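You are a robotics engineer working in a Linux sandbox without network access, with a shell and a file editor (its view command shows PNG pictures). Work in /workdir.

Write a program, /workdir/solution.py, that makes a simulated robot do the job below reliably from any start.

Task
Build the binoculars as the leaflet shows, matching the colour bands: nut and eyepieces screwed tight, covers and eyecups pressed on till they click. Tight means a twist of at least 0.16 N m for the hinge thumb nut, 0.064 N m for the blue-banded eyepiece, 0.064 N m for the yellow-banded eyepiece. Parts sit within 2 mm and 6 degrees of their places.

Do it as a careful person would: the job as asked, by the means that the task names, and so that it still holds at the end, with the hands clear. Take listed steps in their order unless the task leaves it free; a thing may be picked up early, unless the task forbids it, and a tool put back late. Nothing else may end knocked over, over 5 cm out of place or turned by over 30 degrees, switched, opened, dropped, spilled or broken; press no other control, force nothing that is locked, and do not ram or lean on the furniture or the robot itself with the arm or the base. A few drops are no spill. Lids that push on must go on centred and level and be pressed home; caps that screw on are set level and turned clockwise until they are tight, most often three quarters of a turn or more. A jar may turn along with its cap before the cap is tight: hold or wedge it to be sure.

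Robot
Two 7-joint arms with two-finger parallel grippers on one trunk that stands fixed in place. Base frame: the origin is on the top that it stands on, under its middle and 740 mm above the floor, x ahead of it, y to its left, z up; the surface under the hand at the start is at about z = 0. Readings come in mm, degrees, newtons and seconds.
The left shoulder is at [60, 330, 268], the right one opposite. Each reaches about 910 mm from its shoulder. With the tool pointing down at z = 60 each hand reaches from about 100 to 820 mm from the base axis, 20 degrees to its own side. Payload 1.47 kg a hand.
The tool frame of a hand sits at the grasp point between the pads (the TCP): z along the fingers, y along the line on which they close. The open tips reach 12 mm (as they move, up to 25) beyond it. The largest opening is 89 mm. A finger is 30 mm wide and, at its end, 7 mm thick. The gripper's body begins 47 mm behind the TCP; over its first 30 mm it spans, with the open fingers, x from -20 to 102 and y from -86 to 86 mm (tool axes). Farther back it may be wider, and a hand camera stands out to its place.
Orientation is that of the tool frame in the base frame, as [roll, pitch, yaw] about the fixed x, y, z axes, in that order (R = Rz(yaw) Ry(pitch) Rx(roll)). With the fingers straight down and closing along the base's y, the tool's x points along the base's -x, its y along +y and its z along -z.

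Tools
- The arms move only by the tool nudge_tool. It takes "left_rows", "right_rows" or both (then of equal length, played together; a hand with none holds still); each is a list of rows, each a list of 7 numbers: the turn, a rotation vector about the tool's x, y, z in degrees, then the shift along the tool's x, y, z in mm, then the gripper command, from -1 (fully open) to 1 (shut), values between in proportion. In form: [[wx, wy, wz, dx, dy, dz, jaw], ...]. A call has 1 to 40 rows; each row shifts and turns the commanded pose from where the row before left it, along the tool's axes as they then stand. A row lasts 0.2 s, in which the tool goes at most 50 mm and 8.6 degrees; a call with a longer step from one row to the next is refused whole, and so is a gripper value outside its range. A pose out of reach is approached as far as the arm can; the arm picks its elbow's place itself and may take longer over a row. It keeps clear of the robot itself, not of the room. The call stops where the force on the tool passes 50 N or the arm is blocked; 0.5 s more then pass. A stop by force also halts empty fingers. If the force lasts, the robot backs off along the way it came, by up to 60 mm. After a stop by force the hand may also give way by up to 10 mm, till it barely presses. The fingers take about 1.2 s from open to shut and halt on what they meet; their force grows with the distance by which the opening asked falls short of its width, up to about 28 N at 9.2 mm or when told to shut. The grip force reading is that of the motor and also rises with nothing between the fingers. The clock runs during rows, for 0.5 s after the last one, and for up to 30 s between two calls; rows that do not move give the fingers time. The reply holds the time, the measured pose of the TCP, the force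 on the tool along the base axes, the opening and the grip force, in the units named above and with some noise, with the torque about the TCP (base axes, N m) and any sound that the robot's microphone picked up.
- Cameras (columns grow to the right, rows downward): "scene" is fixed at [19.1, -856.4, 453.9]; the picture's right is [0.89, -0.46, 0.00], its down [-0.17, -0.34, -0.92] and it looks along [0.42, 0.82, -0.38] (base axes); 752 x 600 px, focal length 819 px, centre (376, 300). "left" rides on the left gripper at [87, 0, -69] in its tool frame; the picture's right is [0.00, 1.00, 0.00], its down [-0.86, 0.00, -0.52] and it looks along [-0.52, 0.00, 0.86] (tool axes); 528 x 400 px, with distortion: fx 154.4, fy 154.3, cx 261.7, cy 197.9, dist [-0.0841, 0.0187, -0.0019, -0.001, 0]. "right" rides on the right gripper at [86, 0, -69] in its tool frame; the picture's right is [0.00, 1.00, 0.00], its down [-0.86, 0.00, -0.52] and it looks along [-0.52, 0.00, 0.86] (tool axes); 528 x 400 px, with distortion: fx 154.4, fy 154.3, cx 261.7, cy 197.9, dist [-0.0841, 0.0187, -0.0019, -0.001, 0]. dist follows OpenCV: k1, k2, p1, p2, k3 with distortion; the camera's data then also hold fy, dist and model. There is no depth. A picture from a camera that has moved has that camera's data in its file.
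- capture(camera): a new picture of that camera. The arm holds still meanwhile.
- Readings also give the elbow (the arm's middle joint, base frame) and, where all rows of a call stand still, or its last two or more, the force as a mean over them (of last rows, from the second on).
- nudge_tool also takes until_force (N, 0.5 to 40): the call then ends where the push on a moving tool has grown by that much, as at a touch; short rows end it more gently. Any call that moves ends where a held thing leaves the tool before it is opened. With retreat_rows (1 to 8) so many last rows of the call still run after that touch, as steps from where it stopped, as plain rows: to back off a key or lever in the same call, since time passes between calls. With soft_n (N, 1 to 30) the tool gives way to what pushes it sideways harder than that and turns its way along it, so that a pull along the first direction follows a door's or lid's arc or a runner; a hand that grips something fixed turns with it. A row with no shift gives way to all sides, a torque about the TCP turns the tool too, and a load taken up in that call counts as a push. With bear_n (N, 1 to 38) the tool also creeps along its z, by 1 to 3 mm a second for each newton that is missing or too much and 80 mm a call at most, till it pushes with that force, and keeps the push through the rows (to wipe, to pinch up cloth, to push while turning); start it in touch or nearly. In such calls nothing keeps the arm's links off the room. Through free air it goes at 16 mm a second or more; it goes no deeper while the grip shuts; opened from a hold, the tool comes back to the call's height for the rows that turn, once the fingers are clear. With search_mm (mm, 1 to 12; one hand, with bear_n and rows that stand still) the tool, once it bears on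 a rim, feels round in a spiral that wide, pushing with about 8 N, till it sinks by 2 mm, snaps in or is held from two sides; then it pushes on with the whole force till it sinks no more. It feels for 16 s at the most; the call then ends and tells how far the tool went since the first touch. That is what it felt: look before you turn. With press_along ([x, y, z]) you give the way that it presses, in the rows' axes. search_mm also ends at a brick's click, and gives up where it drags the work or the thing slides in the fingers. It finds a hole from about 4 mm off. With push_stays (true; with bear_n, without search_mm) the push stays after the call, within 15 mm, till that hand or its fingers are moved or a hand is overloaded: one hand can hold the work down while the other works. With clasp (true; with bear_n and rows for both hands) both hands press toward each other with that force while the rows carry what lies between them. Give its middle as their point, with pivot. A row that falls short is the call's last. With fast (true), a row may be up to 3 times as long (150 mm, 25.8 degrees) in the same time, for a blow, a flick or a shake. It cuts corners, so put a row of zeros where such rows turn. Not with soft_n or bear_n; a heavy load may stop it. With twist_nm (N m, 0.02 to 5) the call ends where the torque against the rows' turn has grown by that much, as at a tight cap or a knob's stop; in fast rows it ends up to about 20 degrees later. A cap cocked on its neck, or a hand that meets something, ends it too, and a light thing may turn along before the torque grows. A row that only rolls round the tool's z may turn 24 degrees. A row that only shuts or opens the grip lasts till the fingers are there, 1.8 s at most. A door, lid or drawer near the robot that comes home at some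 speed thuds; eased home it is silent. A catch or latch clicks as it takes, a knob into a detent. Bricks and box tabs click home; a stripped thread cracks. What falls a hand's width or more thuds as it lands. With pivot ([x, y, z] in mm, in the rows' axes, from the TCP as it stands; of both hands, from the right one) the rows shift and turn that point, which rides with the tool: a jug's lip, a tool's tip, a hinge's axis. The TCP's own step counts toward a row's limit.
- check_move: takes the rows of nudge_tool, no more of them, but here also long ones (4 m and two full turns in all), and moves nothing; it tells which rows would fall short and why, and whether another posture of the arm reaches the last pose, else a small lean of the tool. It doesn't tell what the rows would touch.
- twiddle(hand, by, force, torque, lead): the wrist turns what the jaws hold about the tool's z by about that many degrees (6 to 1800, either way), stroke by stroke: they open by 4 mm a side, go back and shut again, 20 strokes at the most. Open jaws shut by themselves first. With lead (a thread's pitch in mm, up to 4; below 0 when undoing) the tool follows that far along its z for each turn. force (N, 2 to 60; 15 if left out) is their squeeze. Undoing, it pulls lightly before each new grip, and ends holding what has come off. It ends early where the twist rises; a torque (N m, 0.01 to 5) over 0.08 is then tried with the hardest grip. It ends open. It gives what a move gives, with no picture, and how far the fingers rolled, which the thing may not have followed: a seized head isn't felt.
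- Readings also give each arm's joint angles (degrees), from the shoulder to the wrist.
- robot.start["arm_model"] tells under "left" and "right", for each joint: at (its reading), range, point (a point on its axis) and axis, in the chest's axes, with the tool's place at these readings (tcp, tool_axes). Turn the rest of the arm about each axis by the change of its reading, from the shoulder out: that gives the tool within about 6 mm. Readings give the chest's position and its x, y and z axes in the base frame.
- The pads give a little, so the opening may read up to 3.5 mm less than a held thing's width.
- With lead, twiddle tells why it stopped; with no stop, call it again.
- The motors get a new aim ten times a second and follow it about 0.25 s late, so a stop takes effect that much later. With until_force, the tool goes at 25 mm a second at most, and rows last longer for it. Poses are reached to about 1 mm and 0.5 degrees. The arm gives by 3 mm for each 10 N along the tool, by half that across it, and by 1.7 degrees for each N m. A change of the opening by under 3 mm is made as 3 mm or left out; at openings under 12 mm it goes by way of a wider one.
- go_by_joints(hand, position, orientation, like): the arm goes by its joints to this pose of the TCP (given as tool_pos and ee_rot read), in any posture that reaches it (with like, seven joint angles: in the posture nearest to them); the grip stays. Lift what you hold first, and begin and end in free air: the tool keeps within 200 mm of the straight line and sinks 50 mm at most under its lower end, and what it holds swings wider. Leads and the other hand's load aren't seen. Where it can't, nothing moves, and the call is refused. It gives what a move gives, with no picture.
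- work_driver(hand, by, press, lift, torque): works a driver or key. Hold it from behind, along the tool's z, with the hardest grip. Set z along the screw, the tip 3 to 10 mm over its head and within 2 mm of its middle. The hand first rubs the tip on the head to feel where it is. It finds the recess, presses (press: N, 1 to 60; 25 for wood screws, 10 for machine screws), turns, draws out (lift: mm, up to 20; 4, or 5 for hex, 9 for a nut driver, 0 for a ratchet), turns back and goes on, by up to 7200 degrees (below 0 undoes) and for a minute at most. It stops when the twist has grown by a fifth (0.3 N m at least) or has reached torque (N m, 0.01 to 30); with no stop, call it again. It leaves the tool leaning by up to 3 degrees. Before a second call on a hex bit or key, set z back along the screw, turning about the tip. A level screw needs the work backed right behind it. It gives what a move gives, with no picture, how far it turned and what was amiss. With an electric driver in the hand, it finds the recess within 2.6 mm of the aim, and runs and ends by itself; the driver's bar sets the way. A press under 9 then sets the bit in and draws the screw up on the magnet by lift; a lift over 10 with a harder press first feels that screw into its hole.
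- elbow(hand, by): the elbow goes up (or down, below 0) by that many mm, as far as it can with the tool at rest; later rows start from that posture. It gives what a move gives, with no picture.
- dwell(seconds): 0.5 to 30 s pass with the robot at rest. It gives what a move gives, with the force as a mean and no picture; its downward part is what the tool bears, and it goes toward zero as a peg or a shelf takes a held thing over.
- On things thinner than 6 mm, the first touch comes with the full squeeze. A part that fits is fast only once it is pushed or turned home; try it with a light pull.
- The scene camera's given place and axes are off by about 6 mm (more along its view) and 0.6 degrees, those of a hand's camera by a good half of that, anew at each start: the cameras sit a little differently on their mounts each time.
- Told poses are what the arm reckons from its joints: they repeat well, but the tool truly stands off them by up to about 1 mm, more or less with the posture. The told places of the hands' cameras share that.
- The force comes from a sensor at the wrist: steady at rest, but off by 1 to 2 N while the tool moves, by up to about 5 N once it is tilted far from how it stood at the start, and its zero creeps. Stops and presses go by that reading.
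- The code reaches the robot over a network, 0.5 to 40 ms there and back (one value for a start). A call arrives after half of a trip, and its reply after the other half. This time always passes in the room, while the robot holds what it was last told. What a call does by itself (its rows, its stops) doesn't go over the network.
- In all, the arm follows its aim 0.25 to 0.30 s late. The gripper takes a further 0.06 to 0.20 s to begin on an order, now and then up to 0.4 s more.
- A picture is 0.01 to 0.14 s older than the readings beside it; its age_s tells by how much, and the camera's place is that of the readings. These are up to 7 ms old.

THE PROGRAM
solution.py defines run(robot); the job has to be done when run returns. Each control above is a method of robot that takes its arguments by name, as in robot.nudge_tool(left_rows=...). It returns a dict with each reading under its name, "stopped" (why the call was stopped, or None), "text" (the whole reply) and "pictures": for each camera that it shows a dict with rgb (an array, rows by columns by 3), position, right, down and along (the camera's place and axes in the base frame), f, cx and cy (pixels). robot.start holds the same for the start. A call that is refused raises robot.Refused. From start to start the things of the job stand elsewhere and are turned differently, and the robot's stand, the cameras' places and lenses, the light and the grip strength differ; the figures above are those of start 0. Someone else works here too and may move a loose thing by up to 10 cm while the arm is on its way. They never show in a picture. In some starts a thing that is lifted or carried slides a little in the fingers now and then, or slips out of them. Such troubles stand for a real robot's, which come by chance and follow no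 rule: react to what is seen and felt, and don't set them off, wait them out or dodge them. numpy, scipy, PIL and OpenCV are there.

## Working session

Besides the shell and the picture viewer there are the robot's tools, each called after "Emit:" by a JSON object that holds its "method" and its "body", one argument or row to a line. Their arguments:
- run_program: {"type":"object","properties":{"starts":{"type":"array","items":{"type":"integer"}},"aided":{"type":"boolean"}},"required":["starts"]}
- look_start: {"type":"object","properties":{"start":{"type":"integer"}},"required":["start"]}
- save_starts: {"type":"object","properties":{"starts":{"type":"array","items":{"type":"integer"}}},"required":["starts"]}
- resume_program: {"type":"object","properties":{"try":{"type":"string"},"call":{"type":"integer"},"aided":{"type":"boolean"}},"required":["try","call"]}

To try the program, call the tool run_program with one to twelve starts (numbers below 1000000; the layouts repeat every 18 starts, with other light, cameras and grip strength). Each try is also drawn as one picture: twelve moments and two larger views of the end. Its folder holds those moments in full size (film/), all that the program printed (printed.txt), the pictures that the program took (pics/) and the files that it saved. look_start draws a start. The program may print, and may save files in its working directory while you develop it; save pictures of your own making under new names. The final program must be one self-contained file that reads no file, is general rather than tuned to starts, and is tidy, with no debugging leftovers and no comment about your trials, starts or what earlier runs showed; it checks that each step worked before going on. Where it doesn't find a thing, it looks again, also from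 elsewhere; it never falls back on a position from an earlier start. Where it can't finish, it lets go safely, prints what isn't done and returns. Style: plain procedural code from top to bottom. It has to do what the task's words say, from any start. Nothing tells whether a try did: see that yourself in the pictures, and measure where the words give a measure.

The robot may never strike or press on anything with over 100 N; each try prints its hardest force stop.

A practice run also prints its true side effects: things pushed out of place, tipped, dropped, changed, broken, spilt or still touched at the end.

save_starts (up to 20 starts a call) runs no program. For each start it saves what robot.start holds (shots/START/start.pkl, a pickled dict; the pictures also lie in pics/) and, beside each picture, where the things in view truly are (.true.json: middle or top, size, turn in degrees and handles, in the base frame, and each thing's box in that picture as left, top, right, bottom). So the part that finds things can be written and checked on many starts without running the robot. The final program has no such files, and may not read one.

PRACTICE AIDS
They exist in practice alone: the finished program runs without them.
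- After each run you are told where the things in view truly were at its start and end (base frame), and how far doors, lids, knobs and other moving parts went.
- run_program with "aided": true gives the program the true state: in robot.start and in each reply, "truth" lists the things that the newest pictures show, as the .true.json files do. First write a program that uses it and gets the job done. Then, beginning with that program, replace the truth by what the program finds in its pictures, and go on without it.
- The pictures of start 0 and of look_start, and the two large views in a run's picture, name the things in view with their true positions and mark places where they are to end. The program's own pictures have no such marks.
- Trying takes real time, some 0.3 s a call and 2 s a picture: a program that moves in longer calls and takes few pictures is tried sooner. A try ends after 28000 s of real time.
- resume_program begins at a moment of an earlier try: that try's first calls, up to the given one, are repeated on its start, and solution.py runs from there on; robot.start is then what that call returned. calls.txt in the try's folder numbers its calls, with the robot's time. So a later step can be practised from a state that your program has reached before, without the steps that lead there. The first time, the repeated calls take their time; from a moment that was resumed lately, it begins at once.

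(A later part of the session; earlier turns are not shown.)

```bash
cd /workdir; cat src/e_find.py src/f_fit.py src/f_mount.py
```

```text
# ---------------------------------------------------------------- finding the parts on the map

BLACK, OLIVE, BLUE, YELLOW = (-1.1, 0, 0), (-0.33, -0.1, 0.4), (-0.2, -0.27, -0.5), (-0.17, 0.18, 0.85)
# A kind, its pitch, and its patches on the map: each a tone and a radius or (x0, x1, y0, y1).
LOOKS = [
    ("collar", STANDING, [((-0.15, 0.24, 0.9), 9.5), ((-1.0, 0.24, 0.8), 4.5)]),
    ("red ring", STANDING, [((-0.2, 0.9, 0.52), 14.5), ((-0.95, 0.7, 0.4), 4.5)]),
    ("nut", STANDING, [((0.47, 0.04, 0.08), 11.3)]),
    ("mounted prism", STANDING, [((-0.62, 0.03, 0.05), (-23, 23, -12.5, 12.5))]),
    ("bare prism", STANDING, [((-0.3, 0, 0), (-18, 18, -13, 13))]),
    ("dioptre ring", STANDING, [((0.4, 0.04, 0.08), 17), ((-0.38, 0, 0.02), 12.3)]),
    ("eyecup", STANDING, [((-1.3, 0, 0), 18.5), ((-0.57, 0, 0), 9)]),
] + [look for colour, band in (("blue", BLUE), ("yellow", YELLOW)) for look in (
    (colour + " cover", LYING, [(OLIVE, (-39, 19, -31, 31)), (band, (22, 33, -4, 27))]),
    (colour + " cover", LYING, [(OLIVE, (-39, 19, -31, 31)), (band, (22, 33, -27, 4))]),
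    (colour + " cover", STANDING, [(OLIVE, (-31, 31, -31, 31)), (band, (-25, 3, -25, 3)), (BLACK, (-21, -1, -21, -1))]),
    (colour + " eyepiece", LYING, [(BLACK, (-19, 19, -12, 12)), (band, (2, 12, -12, 12))]),
    (colour + " eyepiece", STANDING, [(np.add(BLACK, band) / 2, 15), (BLACK, 9)]))]
LOW_MAP, HIGH_MAP = 9.0, 46.0
PLATE = (-45, 46, -100, 100)
PIN_TOP = 105.0
WORK_RADIUS = 540
# The trunk and the arms' bases: place, radius and height.
PILLARS = (([0, 0, 0], 48, 80), ([60, 330, 0], 66, 330), ([60, -330, 0], 66, 330))


def best_pattern(picture, zones, headings, region):
    """Where in a region of the map the weighted means over some rectangles add up highest: fit, place, heading."""
    half = int(max(np.abs(shape).max() for _, shape, _ in zones) / MAP_STEP) + 4
    cells = np.stack(np.meshgrid(*[np.arange(-half, half + 1) * MAP_STEP] * 2, indexing="ij"), -1)
    results = []
    for heading in headings:
        gaps = [(weight, outside(shape, cells @ about("z", heading)[:2, :2]), depth) for weight, shape, depth in zones]
        masks = [(weight, (gap <= 0) & (gap > -depth)) for weight, gap, depth in gaps]
        fit = cv2.filter2D(picture, -1, np.float32(sum(weight * mask / mask.sum() for weight, mask in masks)))
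        fit *= outside(region, MAP) < 0
        results.append((fit.max(), MAP[np.unravel_index(fit.argmax(), fit.shape)], heading))
    return max(results, key=lambda result: result[0])


def find_stand_and_leaflet(views):
    """Finds the bright stand plate with the dark body on it, and the leaflet's pale front edge behind them."""
    tone = top_map(views, LOW_MAP)[0]
    zones = ((1, (-44, 44, -98, 98), 10), (-1, (-52, 52, -106, 106), 8), (-0.5, (-24, 24, -62, 62), 24))
    fit, state["body"], _ = best_pattern(np.clip(tone[..., 0], -0.4, 0.4), zones, [0], (130, 500, -300, 300))
    pale = np.clip(tone[..., 0] + 2 * tone[..., 2], -0.1, 0.5)
    zones = ((1, (0, 10, -210, 210), 9), (-1, (-12, -2, -210, 210), 9))
    state["leaflet"] = best_pattern(pale, zones, np.arange(-15, 15.1, 1.5), (state["body"][0] + 120, 700, -400, 400))[1:]
    return fit > 0.25


def body_top():
    return max([PIN_TOP] + [part["place"][2] + extent(part)[2] for part in state["fitted"]])


def body_hull():
    return state["body"] + corners(-31, 31, -76, 76, 9, body_top() - 12)


def tall_things():
    """The leaflet and the body, as points whose hulls hide the table behind them."""
    place, heading = state["leaflet"]
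    sheet = corners(0, 1, -212, 212, 0, 268, step=30)
    sheet[:, 0] = sheet[:, 2] / 2.4 + sheet[:, 0] * (268 - sheet[:, 2]) * 0.7 - 4
    return [place + sheet @ about("z", heading).T, body_hull()]


def template(patches, heading):
    """The tones of some patches on map cells about their middle, and the cells on which to compare them."""
    half = int(max(np.max(np.abs(shape)) for _, shape in patches) * 0.75) + 7
    cells = np.stack(np.meshgrid(*[np.arange(-half, half + 1) * MAP_STEP] * 2, indexing="ij"), -1)
    gaps = [outside(shape, cells @ about("z", heading)[:2, :2]) for _, shape in patches]
    away = np.min(gaps, axis=0)
    paint = np.exp(-np.maximum(away, 0) / 7)[..., None] * [-0.22, 0, 0]
    for (tone, _), gap in zip(patches, gaps):
        paint += (tone - paint) / (1 + np.exp(gap / 1.1))[..., None]
    return np.float32(paint), np.float32(away < 9)


def matches(tone, kind, pitch, patches):
    """The likely places of a part with this look; a fit of 1 is perfect and one of 0 is bare table."""
    stress = np.float32([1.0, 2.5, 1.8])
    tone = cv2.GaussianBlur(tone * stress, (0, 0), 0.8)
    power = (tone ** 2).sum(-1)
    headings = [0] if np.isscalar(patches[0][1]) else range(0, 180 if "prism" in kind else 360, 12)
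    fits = []
    for heading in headings:
        paint, window = template(patches, heading)
        paint = cv2.GaussianBlur(paint * stress, (0, 0), 0.8) * window[..., None]
        shared = sum(cv2.filter2D(tone[..., k], -1, paint[..., k]) for k in range(3))
        fits.append(2 * shared / (cv2.filter2D(power, -1, window) + (paint ** 2).sum()))
    best, turn = np.max(fits, axis=0), np.argmax(fits, axis=0)
    peaks = np.argwhere((best == cv2.dilate(best, np.ones((11, 11)))) & (best > 0.55))
    return [{"kind": kind, "fit": best[i, j], "place": MAP[i, j], "heading": headings[turn[i, j]], "pitch": pitch,
             "roll": 270 * (pitch == LYING)} for i, j in peaks]


def find_parts(maps, wanted):
    """The best match on the maps for each entry in the list of wanted kinds; places that proved empty count for less."""
    free = ((outside(PLATE, MAP - state["body"]) > 0) & (outside(WORK_RADIUS, MAP - state["body"]) < 0))[..., None]
    found, wanted = [], list(wanted)
    likely = [part for look in LOOKS if look[0] in wanted
              for part in matches(maps[HIGH_MAP if "cover" in look[0] else LOW_MAP] * free, *look)]
    for part in likely:
        part["fit"] -= 0.1 * sum(kind == part["kind"] and np.linalg.norm(place - part["place"]) < 25 for kind, place in state["misses"])
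    for part in sorted(likely, key=lambda part: -part["fit"]):
        apart = [footprint(other, part["place"]) for other in found] + [outside(r + 8, part["place"] - at) for at, r, _ in PILLARS]
        if part["kind"] in wanted and min(apart) > 7:
            wanted.remove(part["kind"])
            found.append(part)
    return found


def find_furniture(tone, seen):
    """The heights of what stands on the table besides the job's own things."""
    known = [footprint(part, MAP) - (26 if "cover" in part["kind"] else 9) for part in state["parts"]]
    place, heading = state["leaflet"]
    on_leaflet = (MAP - place) @ about("z", heading)
    known += [outside(PLATE, MAP - state["body"]) - 10, outside((-12, 400, -220, 220), on_leaflet)]
    marked = ((abs(tone[..., 0]) > 0.2) | (abs(tone[..., 1:]).max(-1) > 0.1)) & (np.min(known, axis=0) > 0)
    marked = cv2.morphologyEx(np.uint8(marked & (MAP[..., 0] > state["body"][0] + 120)), cv2.MORPH_CLOSE, np.ones((5, 5)))
    marked = cv2.morphologyEx(marked, cv2.MORPH_OPEN, np.ones((9, 9)))
    heights = np.maximum(85.0 * np.maximum.accumulate(marked, axis=0), 8.0 * (seen < 2e-5))
    slope = np.clip(14 + 2.4 * on_leaflet[..., 0], 5, 272) * (outside((-8, 400, -213, 213), on_leaflet) < 0)
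    return np.maximum(heights, slope)


# ---------------------------------------------------------------- measuring a part by its edges

def outline(view, kind, origin, axes):
    """Points on the edges of a part as the view sees them, and for each a point a little farther along its edge."""
    solids = [origin + solid @ axes.T for solid in SOLIDS[kind] + RIMS.get(kind, [])]
    flats = [np.float32(project(view, solid)) for solid in solids]
    hulls = [cv2.convexHull(flat, returnPoints=False)[:, 0] for flat in flats]
    edges = []
    for k, hull in enumerate(hulls):
        loop = np.r_[hull, hull[0]]
        way = np.r_[0, np.cumsum(np.linalg.norm(np.diff(flats[k][loop], axis=0), axis=1))]
        marks = np.arange(0, way[-1] - 0.3, max(1.5, way[-1] / 150)) + [[0], [0.3]]
        pairs = np.stack([np.interp(marks, way, values) for values in solids[k][loop].T], -1)
        others = [flats[m][hulls[m]] for m in range(len(SOLIDS[kind])) if m != k < len(SOLIDS[kind])]
        shown = [all(cv2.pointPolygonTest(other, spot, True) < -1 for other in others) for spot in project(view, pairs[0]).tolist()]
        edges.append(pairs[:, shown])
    return np.concatenate(edges, axis=1)


def normals(view, points, ahead):
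    along = project(view, ahead) - project(view, points)
    return unit(np.c_[-along[:, 1], along[:, 0]])


def solids_of(part):
    origin, axes = part_pose(part)
    return [origin + solid @ axes.T for solid in SOLIDS[part["kind"]]]


def with_slopes(view, others=()):
    """Adds the view's open pixels, their tones and colour gradients; the stand, the body and other parts are left out."""
    hiding = [state["body"] + corners(*PLATE, 0, 8), body_hull()] + [solid for part in others for solid in solids_of(part)]
    smooth, table = cv2.GaussianBlur(view["rgb"], (0, 0), 0.7), np.median(view["rgb"][20:200, 150:380], axis=(0, 1))
    view["open"] = np.minimum(open_picture(aim(view)), open_picture(view, hiding) - 1)
    view["slopes"] = [np.gradient(smooth / np.median(table), axis=axis) * (view["open"] > 1)[..., None] for axis in (1, 0)]
    view["tones"] = tones(smooth) - tones(table)
    return view


def edge_support(view, spots, across):
    """How clearly the view shows an edge at each spot, from 0 to 1."""
    right, down = view["slopes"]
    change = (pixels_at(right, spots, cv2.INTER_CUBIC) * across[:, :1] + pixels_at(down, spots, cv2.INTER_CUBIC) * across[:, 1:])
    strength = np.linalg.norm(change, axis=-1)
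    return strength / (strength + 0.12)


def shifted(points, middle, move):
    """Points after a move over the table: along x, along y and a turn about their middle."""
    return (points - middle) @ about("z", move[2]).T + middle + move * [1, 1, 0]


def fit_pose(views, kind, origin, axes, reach, turn):
    """Slides and turns a part on the table till its outline meets the edges in the views best."""
    while reach > 0.15:
        middle = origin + axes[:, 2] * SIZES[kind][2] / 2
        steps = np.linspace(-1, 1, max(7, int(1.5 * reach) | 1))
        moves = np.stack(np.meshgrid(steps * reach, steps * reach, np.linspace(-turn, turn, 7 if turn else 1)), -1).reshape(-1, 3)
        total, count = np.zeros(len(moves)), 1e-9
        for view in views:
            if abs(project(view, middle) - view["centre"]).max() > 300:
                continue
            points, ahead = outline(view, kind, origin, axes)
            spots = project(view, points)
            shown = pixels_at(view["open"], spots[None])[0] > 1
            if shown.sum() > 5:
                rates = np.array([project(view, shifted(points, middle, move)) - spots for move in np.eye(3)])
                trials = spots[shown] + np.tensordot(moves, rates[:, shown], 1)
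                total += edge_support(view, trials, normals(view, points, ahead)[shown]).sum(1)
                count += shown.sum()
        move = moves[np.argmax(total - 1e-6 * abs(moves).sum(1))]
        origin, axes = shifted(origin, middle, move), about("z", move[2]) @ axes
        reach, turn = min(reach / 3.5, 2.9), turn / 2.5
    return origin, axes, total.max() / count


def measure(part, views, reach, turn):
    """The part with the place and heading that the views show, and their support for it."""
    start, start_axes = part_pose(part)
    origin, axes, support = fit_pose(views, part["kind"], start, start_axes, reach, 0 if is_round(part) else turn)
    spin = axes @ start_axes.T
    return dict(part, place=origin + spin @ (part["place"] - start), heading=part["heading"] + bearing(spin[:, 0]), support=support)


def band_match(part, view):
    """The share of a banded part's band, as far as it faces the camera, that shows the band's colour."""
    colour, name = part["kind"].split()
    radius, height, x, y = (15.3, 62.6, -10.9, -10.2 if colour == "blue" else 10.2) if name == "cover" else (11.9, 25, 0, 0)
    origin, axes = part_pose(part)
    points = origin + drum(radius, height - 2, height + 2, x, y) @ axes.T
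    facing = dot(unit(points - points.mean(0)), unit(view["eye"] - points))
    _, red, yellow = pixels_at(view["tones"], project(view, points[np.argsort(facing)[-16:]][None]))[0].T
    return np.mean(yellow < -0.25 if colour == "blue" else (yellow > 0.4) & (red > 0.06))


def olive_patch(part, view):
    """The pixels of the olive patch that lies most where a cover is thought to be."""
    _, red, yellow = np.moveaxis(view["tones"], -1, 0)
    olive = cv2.morphologyEx(np.uint8((yellow > 0.17) & (yellow - 2 * red > 0.33) & (red < 0.06)), cv2.MORPH_OPEN, np.ones((3, 3)))
    labels = cv2.connectedComponents(olive)[1]
    votes = np.bincount(labels[box_pixels(part, view) > 0], minlength=2)[1:]
    patch = np.zeros_like(olive)
    if votes.any():
        cv2.fillConvexPoly(patch, cv2.convexHull(cv2.findNonZero(np.uint8(labels == votes.argmax() + 1))), 1)
    return patch & (view["open"] > 1)


def box_pixels(part, view):
    pixels = np.zeros(view["open"].shape, np.uint8)
    spots = np.clip(project(view, solids_of(part)[0]), -2000, 2000)
    return cv2.fillConvexPoly(pixels, cv2.convexHull(np.round(spots).astype(np.int32)), 1) & (view["open"] > 1)


def overlap(part, views, patches):
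    """How well a cover's box coincides with the olive patches, from 0 to 1."""
    boxes = [box_pixels(part, view) for view in views]
    return (sum(np.count_nonzero(box & patch) for box, patch in zip(boxes, patches))
            / (sum(np.count_nonzero(box | patch) for box, patch in zip(boxes, patches)) + 1))


def under(patches, views, place):
    """The middle of what the patches hide near a place, at about half a cover's height."""
    near = place + corners(-110, 110, -110, 110, 27, 31, 3)
    hits = sum(pixels_at(patch, project(view, near[None]))[0] * 1.0 for patch, view in zip(patches, views))
    return np.average(near, axis=0, weights=hits ** 2 + np.full(len(near), 1e-9)) * [1, 1, 0]


def identify_cover(part, views):
    """Measures a cover in each way that it can rest, starting from the place and heading that suit its olive patch."""
    patches = [olive_patch(part, view) for view in views]
    middle = under(patches, views, part["place"])
    upright = dict(part, pitch=STANDING, place=middle)
    middle = 2 * middle - under([box_pixels(upright, view) for view in views], views, middle)
    rests = [(STANDING, 0), (TIPPED, 0), (TIPPED, 270 if "blue" in part["kind"] else 90)] + [(LYING, roll) for roll in (0, 90, 180, 270)]
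    trials = []
    for (pitch, roll), quarter in itertools.product(rests, (0, 90, 180, 270)):
        guesses = [dict(part, pitch=pitch, roll=roll, heading=part["heading"] + quarter + turn) for turn in range(-45, 45, 15)]
        for guess in guesses:
            box = solids_of(guess)[0]
            guess["place"] = guess["place"] + (middle - (box.min(0) + box.max(0)) / 2) * [1, 1, 0]
        trial = measure(max(guesses, key=lambda guess: overlap(guess, views, patches)), views, 9, 10)
        same = (pitch, roll, quarter) == (part["pitch"], part["roll"], 0)
        trial["overlap"] = overlap(trial, views, patches)
        trials.append((merit(trial, views) + 0.6 * trial["overlap"] + 0.015 * same, trial))
    best = max(trials, key=lambda trial: trial[0])[1]
    return dict(best, support=best["support"] * (best["overlap"] > 0.6))


def merit(part, views):
    banded = part["kind"].startswith(("blue", "yellow"))
    return part["support"] + 0.2 * sum(band_match(part, view) / len(views) for view in views if banded)


def best_measure(part, changes, views, reach):
    """Measures a part as it is thought to be and with each of some changes; gives what fits best."""
    trials = [measure(dict(part, **change), views, reach, 12) for change in [{}] + changes]
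    return max(trials, key=lambda trial: merit(trial, views) + 0.015 * (trial is trials[0]))


def identify(part, views, reach):
    """Measures a part, trying a prism at every heading and an eyepiece either way round and upright."""
    if "cover" in part["kind"]:
        return identify_cover(part, views)
    turns = (20, -20, 40, -40, 60, -60, 80, -80) if "prism" in part["kind"] else () if is_round(part) else (28, -28)
    part = best_measure(part, [{"heading": part["heading"] + turn} for turn in turns], views, reach)
    if "eyepiece" not in part["kind"]:
        return part
    ways = [{"pitch": LYING, "heading": part["heading"] + turn} for turn in range(0, 360, 180 if part["pitch"] else 30)]
    return best_measure(part, ways + [{"pitch": STANDING}], views, 12)


def sharpen(part, views):
    """Measures a part from the map in the views that see it most steeply and freely."""
    def worth(view):
        margin = pixels_at(view["open"], project(view, part["place"][None, None]))[0, 0]
        return (margin > 4) * (0.8 + 0.2 * (margin > 12)) * unit(view["eye"] - part["place"])[2]
    return identify(part, [view for view in sorted(views, key=worth)[-4:] if worth(view) > 0.5], 8)


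# ---------------------------------------------------------------- measuring a camera's mount and the body

def straight(start, end, count, flip=1):
    """Points along an edge, each with the edge's direction, which tells its dark side from its bright one."""
    points = np.linspace(start, end, count)
    return np.stack([points, np.tile(flip * unit(points[-1] - points[0]), (count, 1))])


def body_edges():
    """The edges of the bare body round its hinge pin: the two lenses and the two decks."""
    lens = circle(7.7, 0)
    edges = [np.stack([lens + [9.1, 57.6 * side, 83], unit(np.cross(UP, lens))]) for side in (1, -1)]
    for side in (1, -1):
        edges += [straight([30.3, 24 * side, 51.5], [30.3, 40 * side, 51.5], 6, side),
                  straight([-30.3, 62 * side, 51.5], [-30.3, 24 * side, 51.5], 10, side)]
        edges += [straight([a * side, 17 * side, 51.5], [b * side, 17 * side, 51.5], 4) for a, b in ((-23, -16), (16, 23))]
    return np.concatenate(edges, axis=1)


def finger_edges(gap):
    edges = []
    for side in (1, -1):
        y = side * (gap / 2 + 0.77)
        edges += [straight([-15.7, y, -13.3], [-15.7, y, 5.7], 10, -side), straight([-10.7, y, 11.7], [8.9, y, 11.7], 12, -side),
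                  straight([13.9, y + 1.5 * side, 11.7], [13.9, y + 6.1 * side, 11.7], 6, -side),
                  straight([13.9, y + 7.6 * side, 7.7], [13.9, y + 7.6 * side, 1.7], 6, -side)]
    return np.concatenate(edges, axis=1)


def known_edges(view, guess):
    """Where the fingers or the body and its plate are by a guess: mount error, body place and turn, plate shift."""
    aim(view, guess[:6])
    if view.get("of_fingers"):
        points, ways = finger_edges(view["gap"]) @ view["axes"].T
        return points + view["position"], ways
    plate = [straight([x + guess[10], y, 8], [x + guess[10], -y, 8], 16) for x, y in ((44.85, 60), (-42.85, -60))]
    points, ways = np.concatenate([body_edges() @ about("z", guess[9]).T] + plate, axis=1)
    return points + guess[6:9], ways


def edge_hits(view, guess, reach):
    """Where the view shows each known edge, looking so many pixels to either side, and which of them are clear."""
    points, ways = known_edges(view, guess)
    spots, across = project(view, points), normals(view, points, points + 0.1 * ways)
    steps = np.arange(-reach - 2, reach + 2.01, 0.1)
    profile = pixels_at(view["rgb"], spots[:, None] + steps[:, None] * across[:, None], cv2.INTER_CUBIC)[..., :2].mean(-1)
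    slope = gaussian_filter1d(profile, 7, axis=1, order=1)[:, 20:-20] * 10
    peak = slope.argmax(1)
    clear = (slope.max(1) > 3) & (peak > 0) & (peak < slope.shape[1] - 1) & (spots[:, 1] > 10)
    return spots + steps[20 + peak][:, None] * across, across, clear


def edge_misses(guess, views, hits):
    misses = [(dot(project(view, known_edges(view, guess)[0]) - spots, across) + guess[11])[clear] * (1.5 if view.get("of_fingers") else 1)
              for view, (spots, across, clear) in zip(views, hits)]
    return np.concatenate(misses + [guess * [0.05, 0.05, 0.02, 0.5, 0.5, 0.5, 0, 0, 0.3, 0, 0.3, 0.5]])


def rough_mount_error(fingers):
    """The shift of the camera that lays the fingers' edges on the picture best."""
    points, ways = known_edges(fingers, np.zeros(12))
    across, grey = normals(fingers, points, points + 0.1 * ways), cv2.GaussianBlur(fingers["rgb"].mean(2), (0, 0), 1)
    shifts = np.mgrid[-7:8, -7:8, -16:17:2].reshape(3, -1).T
    spots = project(fingers, points - (shifts @ fingers["frame"])[:, None])
    return shifts[np.minimum(pixels_at(grey, spots + 1.5 * across) - pixels_at(grey, spots - 1.5 * across), 40).mean(1).argmax()]


def fit_mount(hand, body_views, other_views):
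    """Finds how the camera sits on the hand and where this arm reckons the body; tells whether all edges agree."""
    still = np.median([view["rgb"] for view in body_views + other_views if view["hand"] == hand], axis=0)
    fingers = dict(body_views[0], rgb=np.float32(still), of_fingers=True)
    views = body_views + [fingers]
    guess = np.r_[rough_mount_error(fingers), 0, 0, 0, state["body"], 0, 0, 0]
    for reach in (7, 4, 1.5, 1.5):
        hits = [edge_hits(view, guess, min(reach, 2) if view is fingers else reach) for view in views]
        result = least_squares(edge_misses, guess, args=(views, hits), loss="soft_l1", f_scale=0.3, max_nfev=8)
        guess = result.x
    state["mount_error"][hand], state["pin"][hand] = guess[:6], (guess[6:9], guess[9])
    return np.sum(abs(result.fun) < 0.5) > 350
```

```bash
cd /workdir; cat src/g_plan.py
```

```text
# ---------------------------------------------------------------- choosing grips, spots and ways

# How high above a part's foot the finger tips take it for fitting.
TIP_HEIGHT = {"collar": 1.5, "red ring": 1.5, "nut": 2.5, "mounted prism": 10.5, "bare prism": 7, "dioptre ring": 1.5,
              "eyecup": 4, "blue cover": 21, "yellow cover": 21, "blue eyepiece": 22, "yellow eyepiece": 22}
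SPARE_GAP = 12
WRIST = np.vstack([circle(50, y, -76, -247)[::2, [0, 2, 1]] for y in np.linspace(-105, 105, 15)])
BODY_BLOCKS = ((PLATE, 9.5), ((-32, 32, -78, 78), 60), ((-25, 25, -71, 71), 71), ((-4, 23, -72, 72), 88), (7, PIN_TOP))


def height_map(without=None):
    """How high things stand on each cell of the table."""
    layers = [state["furniture"]] + [top * (outside(shape, MAP - state["body"]) < 0.5) for shape, top in BODY_BLOCKS]
    layers += [(part["place"][2] + extent(part)[2]) * (footprint(part, MAP) < 1)
               for part in state["parts"] + state["fitted"] if part is not without]
    return np.float32(np.max(layers, axis=0))


def widened(heights, by):
    return cv2.dilate(heights, cv2.getStructuringElement(cv2.MORPH_ELLIPSE, (2 * int(by / MAP_STEP) + 1,) * 2))


@functools.cache
def hand_points(width, gap):
    """Points that outline a hand whose fingers move between two openings."""
    tip, half = tip_reach(width), gap / 2
    blocks = [corners(-16, 14.5, width / 2, half + 9, tip - 14, tip, 4), corners(-17, 17, half, half + 19, tip - 50, tip - 14, 9),
              corners(-18, 18, half, half + 36, tip - 64, tip - 46, 10), corners(-18, 18, 40, 60 + 0.36 * gap, -95, tip - 62, 14),
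              corners(-24, 24, 0, 58, -150, -45, 18), corners(24, 106, 0, 21, -120, -54, 20),
              corners(-74, -24, 0, 22, -140, -86, 22), corners(-48, 48, 0, 48, -300, -140, 30)]
    return np.vstack(blocks + [block * [1, -1, 1] for block in blocks])


def clearance(points, position, axes, heights):
    """How far the lowest of some points on the tool, or of the wrist that hangs under a tilted one, stands above things."""
    world = position + (np.vstack([points, WRIST]) if axes[2, 0] > 0.35 else points) @ axes.T
    cells = np.clip(np.round((world[:, :2] - MAP[0, 0, :2]) / MAP_STEP).astype(int), 0, np.array(heights.shape) - 1)
    return (world[:, 2] - heights[cells[:, 0], cells[:, 1]]).min()


def way_over(hand, position, axes, points, without=None):
    """A low way that clears everything, is easy on the arm and ends over the given pose."""
    heights = np.maximum(widened(height_map(without), 12), 48)
    ways = []
    for detour in (False, True):
        poses = swing(hand, position, axes, detour)
        needed = np.array([14 - clearance(points, *pose, heights) for pose in poses])
        lowest = max(needed[-1], position[2])
        needed = maximum_filter1d(needed, 3)
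        needed[[0, -1]] = np.maximum(needed[[0, -1]], [state["aim"][hand][0][2], lowest])
        count = np.arange(len(poses))
        levels = np.max(needed - 12 * abs(count - count[:, None]), axis=1)
        way = [(place + level * UP, frame) for (place, frame), level in zip(poses, levels)][::2]
        strain = max([0.6] + [easy_posture(hand, *pose)[1] for pose in way[1:-1]])
        ways.append((strain + 0.15 * detour, way + [(poses[-1][0] + lowest * UP, axes)]))
    return min(ways, key=lambda way: way[0])[1]


def empty_way(hand, position, axes):
    gap = round(float(reading(hand, "finger_gap")))
    return way_over(hand, position, axes, hand_points(gap, gap))


def get_clear(hand):
    """Lifts a hand that can't swing away, by the first of some gentle ways that its arm can make."""
    now, axes = tool_pose(hand)
    outward = 90 * unit((now - shoulder(hand)) * [1, 1, 0])
    ways = [[(now + 50 * UP + drift / 6, axes), (now + max(270 - now[2], 50) * UP + drift, frame)]
            for frame in (attitude(angles_of(axes)[0]), axes)
            for drift in (0 * UP, outward, -outward, 90 * toward(0), 90 * toward(60 * SIDE[hand]))]
    follow(hand, next((way for way in ways if reachable(hand, way)), ways[0]), step=10, until_force=8)


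def park(hand, tuck):
    """Takes a hand to its side of the table, its shoulder turned back by an angle; tells whether it is out of the way."""
    position, axes = shoulder(hand) * [1, 1, 0] + 470 * toward(60 * SIDE[hand]) + 320 * UP, attitude(60 * SIDE[hand])
    posture = easy_posture(hand, position, axes)[0] + [-tuck, 0, tuck, 0, 0, 0, 0]
    for _ in range(3):
        if not arrived(hand, position, axes):
            way = empty_way(hand, position, axes)
            if not reachable(hand, way) or follow(hand, way):
                get_clear(hand)
        if abs(reading(hand, "joint angles") - posture).max() < 20 and arrived(hand, position, axes):
            break
        if tool_pose(hand)[0][2] > body_top() + 75:
            command("go_by_joints", hand=hand, position=position.tolist(), orientation=[180, 0, 60 * SIDE[hand]], like=posture.tolist())
            state["aim"][hand] = tool_pose(hand)
    return tool_pose(hand)[0][1] * SIDE[hand] > 500


def surroundings(without):
    """Height maps with growing margins round everything but one part, the robot's own pillars included."""
    heights = height_map(without)
    for at, radius, top in PILLARS:
        heights[outside(radius, MAP - at) < 0] = top
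    return [widened(heights, margin) for margin in (0, 2, 6, 14)]


def pose_cost(hand, position, axes, points, maps):
    """Low for a tool pose with an easy arm and room to spare; inf where it would touch or can't be reached."""
    if clearance(points, position, axes, maps[0]) < 0.4:
        return np.inf
    strain = easy_posture(hand, position, axes)[1]
    cramped = sum(weight * (clearance(points, position, axes, heights) < 0.4) for weight, heights in zip((2, 0.8, 0.3), maps[1:]))
    return strain + cramped if strain < 1.6 else np.inf


def grip_width(part, turn):
    return extent(part)[1 if is_round(part) or turn % 180 == 0 else 0]


def grip_on(part, turn, tilt, lean, tips, offset):
    """A grip turned from the part's heading, its lowest finger corner this high, set off toward its camera side."""
    heading = part["heading"] + turn
    axes, width = attitude(heading, tilt, lean), grip_width(part, turn)
    tip, outer = tip_reach(width), (width + SPARE_GAP) / 2 + 9
    depth = np.max(corners(-16, 14.5, -outer, outer, tip, tip) @ -axes[2])
    pad = axes @ [-8 * np.clip(tilt / 20, -1, 1), 0, tip - 6]
    return {"position": part["place"] + offset * toward(heading) - pad * [1, 1, 0] + (tips + depth) * UP, "axes": axes,
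            "width": width, "gap": width + SPARE_GAP, "spec": (turn, tilt, lean, tips, offset)}


def shove_on(part, turn, tilt, lean, tips, course):
    """The pose from which shut fingers push a part along the table, the hand turned from their course."""
    axes, ahead = attitude(course + turn, tilt, lean), toward(course)
    length, width, height = extent(part)
    rear = length / 2 if is_round(part) else abs(toward(course - part["heading"])) @ [length / 2, width / 2, 0]
    points = hand_points(0, 0) @ axes.T
    lift = tips - points[:, 2].min()
    lead = np.max(points[points[:, 2] + lift < height + 3] @ ahead)
    aside = np.cross(UP, ahead) * (np.cross(UP, ahead) @ axes[:, 2]) * tip_reach(0)
    return {"position": part["place"] - (rear + 4 + lead) * ahead - aside + lift * UP, "axes": axes, "ahead": ahead,
            "width": 0, "gap": 0, "spec": (turn, tilt, lean, tips, course)}


def replanned(grip):
    """The grip's pose for the place at which its part is now known to be."""
    return (shove_on if grip["purpose"] == "shove" else grip_on)(grip["part"], *grip["spec"])


def open_points(grip):
    return hand_points(grip["width"], grip["gap"])


def grip_specs(part, purpose):
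    """The grips that serve a purpose: to seat a part, to turn it toward upright or only to move it."""
    kind, tall = part["kind"], extent(part)[2]
    turns = range(0, 360, 15) if is_round(part) else (0, 180) if kind == "bare prism" else (0, 90, 180, 270)
    if purpose == "turn" and part["pitch"] == TIPPED:
        return [(0, tilt, 0, 24, -5) for tilt in (-25, -10, 5)]
    if purpose == "turn":
        return [(0, -30, 0, 13, -3) if "cover" in kind else (0, -30, 0, 2.6, 9)]
    if purpose == "move":
        tips = (15, 30) if tall > 40 else (12,) if tall > 30 else (1.5,) if tall < 14 else (1.5, 5 if kind == "bare prism" else tall / 2)
        leans = (0, 12, -12, 20, -20) if "prism" in kind else (0, 12, -12)
        specs = itertools.product(turns[::1 + is_round(part)], (0, 15, -15, 30, -30, 45, 60), leans, tips, (0, 7, -7))
        return [spec for spec in specs if not (part["pitch"] and spec[0] % 180 and (spec[2] or spec[4] or part["pitch"] == TIPPED))
                and spec[3] + (grip_width(part, spec[0]) + 15) * np.sin(np.radians(abs(spec[2]))) < tall - 5.5]
    if kind == "mounted prism":
        return list(itertools.product((90, 270), [0], [0], [TIP_HEIGHT[kind]], (6, -6)))
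    return [(turn, 0, 0, TIP_HEIGHT[kind], 0) for turn in ((90, 270) if "cover" in kind else turns)]


def seat_attitudes(hand, kind, spec, seat):
    """Strain and axes, easiest first, of the attitudes in which a hand can fit a part that it holds so."""
    point = state["body"] + seat + 40 * UP
    headings = (90, -90)
    if "cover" in kind:
        headings = [spec[0]]
    elif kind == "mounted prism":
        headings = [-90 * np.sign(spec[4] * seat[1])]
    elif kind in THREADS:
        headings = [bearing(point - shoulder(hand)) + ROLL_RANGE]
    strains = sorted((easy_posture(hand, point, attitude(heading))[1], heading) for heading in headings)
    return [(strain, attitude(heading + state["pin"][hand][1])) for strain, heading in strains if strain < 1.2]


def good_grips(part, purpose, seat, maps, plain=False):
    """The grips that can be made on a part for a purpose, each with its cost; plain ones neither lean nor are set off."""
    grips = []
    for spec, hand in itertools.product(grip_specs(part, purpose), SIDE):
        if plain and (spec[2] or spec[4]):
            continue
        grip = dict(grip_on(part, *spec), hand=hand, purpose=purpose, part=part)
        cost = pose_cost(hand, grip["position"], grip["axes"], open_points(grip), maps)
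        if cost < np.inf and purpose == "seat":
            cost += min([strain for strain, _ in seat_attitudes(hand, part["kind"], spec, seat)], default=np.inf)
        if purpose == "move":
            cost += 2 + abs(spec[1]) / 40 + (spec[2] / 16) ** 2 + abs(spec[4]) / 20 + 1.5 * (grip["width"] > 65)
        if cost < np.inf:
            grips.append(dict(grip, cost=cost + np.linalg.norm(grip["position"] - shoulder(hand)) / 1500))
    return grips


def next_purpose(part):
    return "turn" if part["pitch"] else "seat"


def good_shoves(part, seat, maps):
    """The ways to push a cramped part to where it can be gripped, each with its cost."""
    shoves, tall = [], extent(part)[2]
    courses = list(range(0, 360, 45)) + [round(part["heading"] + turn) for turn in (0, 90, 180, 270) if not is_round(part)]
    for course, stroke in itertools.product(courses, (45, 80, 115)):
        ahead, askew = toward(course), abs(toward(course - part["heading"])) * (not is_round(part))
        path = [dict(part, place=part["place"] + share * stroke * ahead) for share in (0.25, 0.5, 0.75, 1)]
        risky = "eyepiece" in part["kind"] and askew[1] > 0.25 or path[-1]["place"][0] < 55
        if risky or any(maps[0][footprint(there, MAP) < margin].any() for there, margin in zip(path, (-3, -3, -2, 1))):
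            continue
        grips = good_grips(path[-1], next_purpose(part), seat, maps) + good_grips(path[-1], "move", seat, maps, plain=True)
        then = min([grip["cost"] for grip in grips], default=np.inf)
        specs = itertools.product((0, 90, 180, 270), (0, 15, -15, 30, -30, 45), (0, 15, -15, 28, -28), (2, 11)[:1 + (tall > 17)])
        for spec in specs if then < 3.2 else ():
            shove = dict(shove_on(part, *spec, course), purpose="shove", part=part, stroke=stroke)
            for hand in SIDE if shove["axes"][:, 2] @ ahead > (0.2 if tall > 30 else -0.3) else ():
                cost = 0
                for share in (0, 1, 0.5):
                    if cost < np.inf:
                        cost = max(cost, pose_cost(hand, shove["position"] + share * stroke * ahead, shove["axes"], open_points(shove), maps))
                cost += (2.3 + then / 5 + stroke / 400 + askew.prod() + (abs(spec[1]) + abs(spec[2])) / 100 + spec[3] / 40
                         + 0.2 * (spec[0] % 180 == 0) + np.linalg.norm(shove["position"] - shoulder(hand)) / 1500)
                if cost < np.inf:
                    shoves.append(dict(shove, hand=hand, cost=cost))
    return shoves


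def grips_in_order(kind, seat, failed):
    """All grips on the loose parts of a kind, best first; moving and shoving come in where the others are poor."""
    def cost(grip):
        return grip["cost"] + sum(0.15 * (old["hand"] == grip["hand"]) + 0.2 * (old["purpose"] == grip["purpose"])
                                  + 0.4 * (old["spec"] == grip["spec"]) for old in failed)
    parts = [(part, surroundings(part)) for part in state["parts"] if part["kind"] == kind]
    grips = []
    for stage, limit in enumerate((2.2, 3.3, np.inf)):
        for part, maps in parts:
            grips += good_shoves(part, seat, maps) if stage == 2 else good_grips(part, (next_purpose(part), "move")[stage], seat, maps)
        grips.sort(key=cost)
        while grips and cost(grips[0]) < limit:
            yield grips.pop(0)


def free_spots(grip, seat):
    """Yields tool poses that set a held part down on a new spot where its next grip is easy, with the part as it then is."""
    hand, part = grip["hand"], grip["part"]
    pitch = part["pitch"] if grip["purpose"] != "turn" else LYING if part["pitch"] == TIPPED else STANDING
    tilt = grip["spec"][1] + part["pitch"] - pitch
    maps, (origin, own_axes) = surroundings(part), grip["held"]
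    room = cv2.distanceTransform(np.uint8(maps[0] == 0), cv2.DIST_L2, 5)[::10, ::10] * MAP_STEP
    places = MAP[::10, ::10]
    usable = (room > max(extent(part)[:2]) / 2 + 35) & (outside(WORK_RADIUS - 60, places - state["body"]) < 0) & (places[..., 0] > 150)
    for kind, place in state["spots"]:
        usable &= (kind != part["kind"]) | (outside(60, places - place) > 0)
    radius = np.linalg.norm((places - shoulder(hand))[..., :2], axis=-1)
    effort = (abs(radius - 400 - 1.7 * max(tilt, 0)) + np.linalg.norm(places - part["place"], axis=-1) / 3
              + 3 * np.maximum(110 - room, 0) + np.maximum(220 - places[..., 0], 0))
    for twists in ((0, 30, -30, 55, -55), (80, -80, 105, -105, 135, -135)):
        for place in places[usable][np.argsort(effort[usable])][:250]:
            for twist in twists:
                axes = attitude(bearing(place - shoulder(hand)) + twist, tilt)
                there = dict(part, place=place, pitch=pitch, roll=part["roll"] * (pitch > 0),
                             heading=bearing(axes @ own_axes[:, 2 * (pitch > 0)]))
                position = part_pose(there)[0] - axes @ origin
                if (pose_cost(hand, position + UP, axes, open_points(grip), maps) < 0.7
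                        and easy_posture(hand, position + 90 * UP, axes)[1] < 0.8
                        and any(grip["cost"] < 1.2 for grip in good_grips(there, next_purpose(there), seat, maps))):
                    yield position, axes, there
                    break
```

```bash
cd /workdir; cat src/h_take.py
```

```text
# ---------------------------------------------------------------- looking round

# Camera places over the left half of the table, and the hand's heading there; the right hand mirrors them.
SURVEY = ((170, 150, 195), (240, 440, 240), (350, 280, 225), (400, 400, 350), (410, 120, 0), (290, 130, 20), (270, -20, 330))
BODY_VIEWS = ((90, 0, 200), (0, 25, 215), (270, 0, 200), (180, -25, 215))


def view_from(hand, eye, heading, rest=0):
    axes = attitude(heading)
    position = eye - axes @ CAMERA_ON_TOOL
    follow(hand, empty_way(hand, position, axes) + [(position, axes)], rest=rest)
    return aim(take_view(hand))


def nearest_hand_first():
    return sorted(SIDE, key=lambda hand: abs(tool_pose(hand)[0][1]))


def make_ready(hand):
    """Gives a hand the table to itself; tells whether the other one is out of its way."""
    alone = park(OTHER[hand], tuck=52)
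    if tangled(hand) and alone:
        park(hand, tuck=0)
    return alone


def look_round(attempt):
    """Views of the whole table; each attempt looks from somewhat different places."""
    shift = 25 * toward(120 * attempt) * (attempt > 0) + (280 + 15 * (attempt % 2)) * UP
    views = []
    for hand in nearest_hand_first():
        if tool_pose(hand)[0][2] < 200:
            get_clear(hand)
        if make_ready(hand):
            set_gap(hand, FULL_GAP)
            views += [view_from(hand, shift + [x, y * SIDE[hand], 0], heading * SIDE[hand]) for x, y, heading in SURVEY]
    return views


def calibrate(hand, views):
    make_ready(hand)
    for turn in (0, 20, -20):
        close = [view_from(hand, state["body"] + [0, y * SIDE[hand], z], (heading + turn) * SIDE[hand], rest=3)
                 for heading, y, z in BODY_VIEWS]
        if fit_mount(hand, close, views):
            return True
    return False


def take_stock(views):
    """Lists the loose parts that are still needed and maps what else stands on the table."""
    maps = {height: top_map(views, height, tall_things()) for height in (LOW_MAP, HIGH_MAP)}
    wanted = [kind for kind, _, _ in STEPS[len(state["fitted"]):]]
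    views = [with_slopes(view) for view in views]
    state["parts"] = [sharpen(part, views) for part in find_parts({height: maps[height][0] for height in maps}, wanted)]
    state["furniture"] = find_furniture(*maps[LOW_MAP])


def get_bearings():
    """Finds the stand, the leaflet and the parts, and lets each arm measure the body for itself."""
    for attempt in range(3):
        views = look_round(attempt)
        if find_stand_and_leaflet(views) and all(calibrate(hand, views) for hand in nearest_hand_first()):
            find_stand_and_leaflet(views)
            state["body"] = np.mean([place for place, _ in state["pin"].values()], axis=0) * [1, 1, 0]
            take_stock(views)
            return True
    return False


# ---------------------------------------------------------------- taking and putting down

def lookout(grip):
    """The pose over a grip from which the camera sees the part well: steeply, and a bare prism from its side.

    Where the arm has no room for that, the hand looks from a little behind and above the grip itself.
    """
    part, (heading, tilt, _) = grip["part"], angles_of(grip["axes"])
    position = part["place"] + (extent(part)[2] + 85) * UP
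    choices = [(0, position, attitude(heading, min(tilt, 0)))]
    if part["kind"] == "bare prism":
        choices = [(0.3 * (abs(side) != 90), position, attitude(part["heading"] + side)) for side in (90, -90, 55, -55, 125, -125)]
    choices.append((0.6, position - 20 * UP - 70 * grip["axes"][:, 2] * [1, 1, 0], grip["axes"]))
    return min(choices, key=lambda choice: choice[0] + easy_posture(grip["hand"], *choice[1:])[1])[1:]


def choose_grip(kind, seat, failed):
    """The best grip that the arm can reach; those much like one that it couldn't are passed over."""
    blocked = []
    for grip in grips_in_order(kind, seat, failed):
        if any(old["hand"] == grip["hand"] and np.linalg.norm(old["position"] - grip["position"]) < 15
               and np.linalg.norm(spin_between(old["axes"], grip["axes"])) < 10 for old in blocked):
            continue
        way = [(grip["position"] + height * UP, grip["axes"]) for height in (90, 45, 0)]
        if grip["purpose"] == "shove":
            way.append((grip["position"] + grip["stroke"] * grip["ahead"], grip["axes"]))
        if make_ready(grip["hand"]) and reachable(grip["hand"], way_over(grip["hand"], *lookout(grip), open_points(grip)) + way):
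            return grip
        blocked.append(grip)
        if len(blocked) > 80:
            break
    return None


def close_view(grip):
    part = grip["part"]
    return with_slopes(take_view(grip["hand"]), [other for other in state["parts"]
                                                 if other is not part and footprint(other, part["place"]) < 90])


def look_at(grip):
    """Measures the part anew from close by; tells whether it is there."""
    hand, part = grip["hand"], grip["part"]
    set_gap(hand, grip["gap"])
    if follow(hand, way_over(hand, *lookout(grip), open_points(grip)), rest=2):
        return False
    grip.update(view=close_view(grip), pitch=part["pitch"])
    part.update(identify(part, [grip["view"]], 20))
    seen = part["support"] > (0.18 if part["kind"] == "bare prism" else 0.32)
    if not seen:
        state["misses"].append((part["kind"], part["place"]))
    return seen


def outdated(grip):
    """Tells whether the part has turned out to be too far from where and how the grip was planned."""
    now = replanned(grip)
    return (np.linalg.norm(now["position"] - grip["position"]) > 8 or np.linalg.norm(spin_between(now["axes"], grip["axes"])) > 15
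            or grip["part"]["pitch"] != grip["pitch"])


def shut_gap(grip):
    """The opening to ask for when gripping: soft rubber is only squeezed a little."""
    return grip["width"] - 10 if grip["part"]["kind"] == "eyecup" else 0


def loaded(grip):
    """Tells whether the jaws are shut on something."""
    return reading(grip["hand"], "finger_gap") > 4 and reading(grip["hand"], "grasp_force") > 2.5


def holds(grip):
    """Tells whether the jaws are shut on something as wide as the part."""
    excess = reading(grip["hand"], "finger_gap") - grip["width"]
    return loaded(grip) and (-10 if shut_gap(grip) else -4.5) < excess < 2.5 + abs(grip["spec"][2]) / 2


def close_on(grip):
    set_gap(grip["hand"], shut_gap(grip))
    return holds(grip)


def let_go(grip):
    """Opens the jaws and lifts the hand till its fingers are clear of the part."""
    hand = grip["hand"]
    set_gap(hand, grip["gap"])
    nudge(hand, [np.r_[0, 0, 0, step * state["aim"][hand][1][2]] for step in (3, 7, 15, 15, 15)])


def shove(grip):
    """Pushes a part along the table with the shut fingers; tells whether it got well on."""
    grip.update(replanned(grip))
    hand, position, axes, ahead = (grip[key] for key in ("hand", "position", "axes", "ahead"))
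    if follow(hand, way_over(hand, position, axes, open_points(grip))):
        return False
    if not feel_to(hand, position, axes):
        feel_to(hand, position + (grip["stroke"] + 4) * ahead, axes, force=5)
    gone = (tool_pose(hand)[0] - position) @ ahead - 4
    grip["part"]["place"] = grip["part"]["place"] + max(gone, 0) * ahead
    position = state["aim"][hand][0] - 4 * ahead * (gone > 0)
    follow(hand, [(position, axes), (position + (extent(grip["part"])[2] + 25) * UP, axes)], step=15)
    return gone > 15


def take(grip):
    """Looks at the part once more from just above and grips it; tells whether it is in the hand."""
    hand, part = grip["hand"], grip["part"]
    grip.update(replanned(grip))
    hover, support = max(extent(part)[2] - grip["spec"][3], 0) + 18, part["support"]
    if (follow(hand, way_over(hand, grip["position"], grip["axes"], open_points(grip)))
            or feel_to(hand, grip["position"] + hover * UP, grip["axes"], step=10)):
        return False
    part.update(measure(part, [grip["view"], close_view(grip)], 2.5, 4))
    grip.update(replanned(grip))
    if part["support"] < 0.65 * support or feel_to(hand, grip["position"] + (hover - 12) * UP, grip["axes"]):
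        return False
    feel_to(hand, grip["position"], grip["axes"], step=3)
    if tool_pose(hand)[0][2] > grip["position"][2] + 2.5 or not close_on(grip):
        let_go(grip)
        return False
    grip["held"] = seat_in_hand(grip)
    return True


def seat_in_hand(grip):
    """Origin and axes of a freshly gripped part in the tool's frame: the jaws have centred and squared it."""
    part, (position, axes) = grip["part"], tool_pose(grip["hand"])
    if grip["spec"][2]:
        upright = grip_on(part, *grip["spec"][:2], 0, *grip["spec"][3:])
        position, axes = upright["position"] + abs(grip["spec"][2]) / 3 * UP, upright["axes"]
    heading = angles_of(axes)[0]
    place = part["place"] + toward(heading + 90) * (toward(heading + 90) @ (position - part["place"]))
    origin, own_axes = part_pose(dict(part, place=place, heading=heading - grip["spec"][0]))
    return axes.T @ (origin + state["pin"][grip["hand"]][0][2] * UP - position), axes.T @ own_axes


def loaded_way(grip, position, axes):
    length, width, height = SIZES[grip["part"]["kind"]]
    origin, own_axes = grip["held"]
    box = corners(-length / 2, length / 2, -width / 2, width / 2, 0, height, 12)
    points = np.vstack([hand_points(grip["width"], grip["width"]), origin + box @ own_axes.T])
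    return way_over(grip["hand"], position, axes, points, grip["part"])


def carry_over(grip, position, axes):
    """Carries the held part till it hangs over a pose that the arm can reach; tells whether it got there."""
    hand, way = grip["hand"], loaded_way(grip, position, axes)
    lift = way[0][0][2] - tool_pose(hand)[0][2]
    if not reachable(hand, way + [(position, axes)]) or lift > 8 and rise(hand, min(lift, 15)):
        return False
    return not follow(hand, way, rest=2) and loaded(grip)


def put_down(grip, seat):
    """Sets the held part down on a free spot, else where it was; tells whether the list of parts has its place."""
    hand, part = grip["hand"], grip["part"]
    spots = itertools.chain(itertools.islice(free_spots(grip, seat), 0, 90, 3), [(grip["position"], grip["axes"], part)])
    for position, axes, there in spots:
        if carry_over(grip, position, axes):
            if not feel_to(hand, position + 11 * UP, axes):
                feel_to(hand, position - 8 * UP, axes, step=1, force=2.5)
            if tool_pose(hand)[0][2] < position[2] + 18 and loaded(grip):
                in_order, grip["moved"] = holds(grip), there is not part
                let_go(grip)
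                part.update(there)
                state["spots"].append((part["kind"], part["place"]))
                return in_order
            rise(hand, 60)
        if not loaded(grip):
            return False
    position, axes = tool_pose(hand)
    feel_to(hand, position * [1, 1, 0], axes, step=2, force=2.5)
    let_go(grip)
    return False
```

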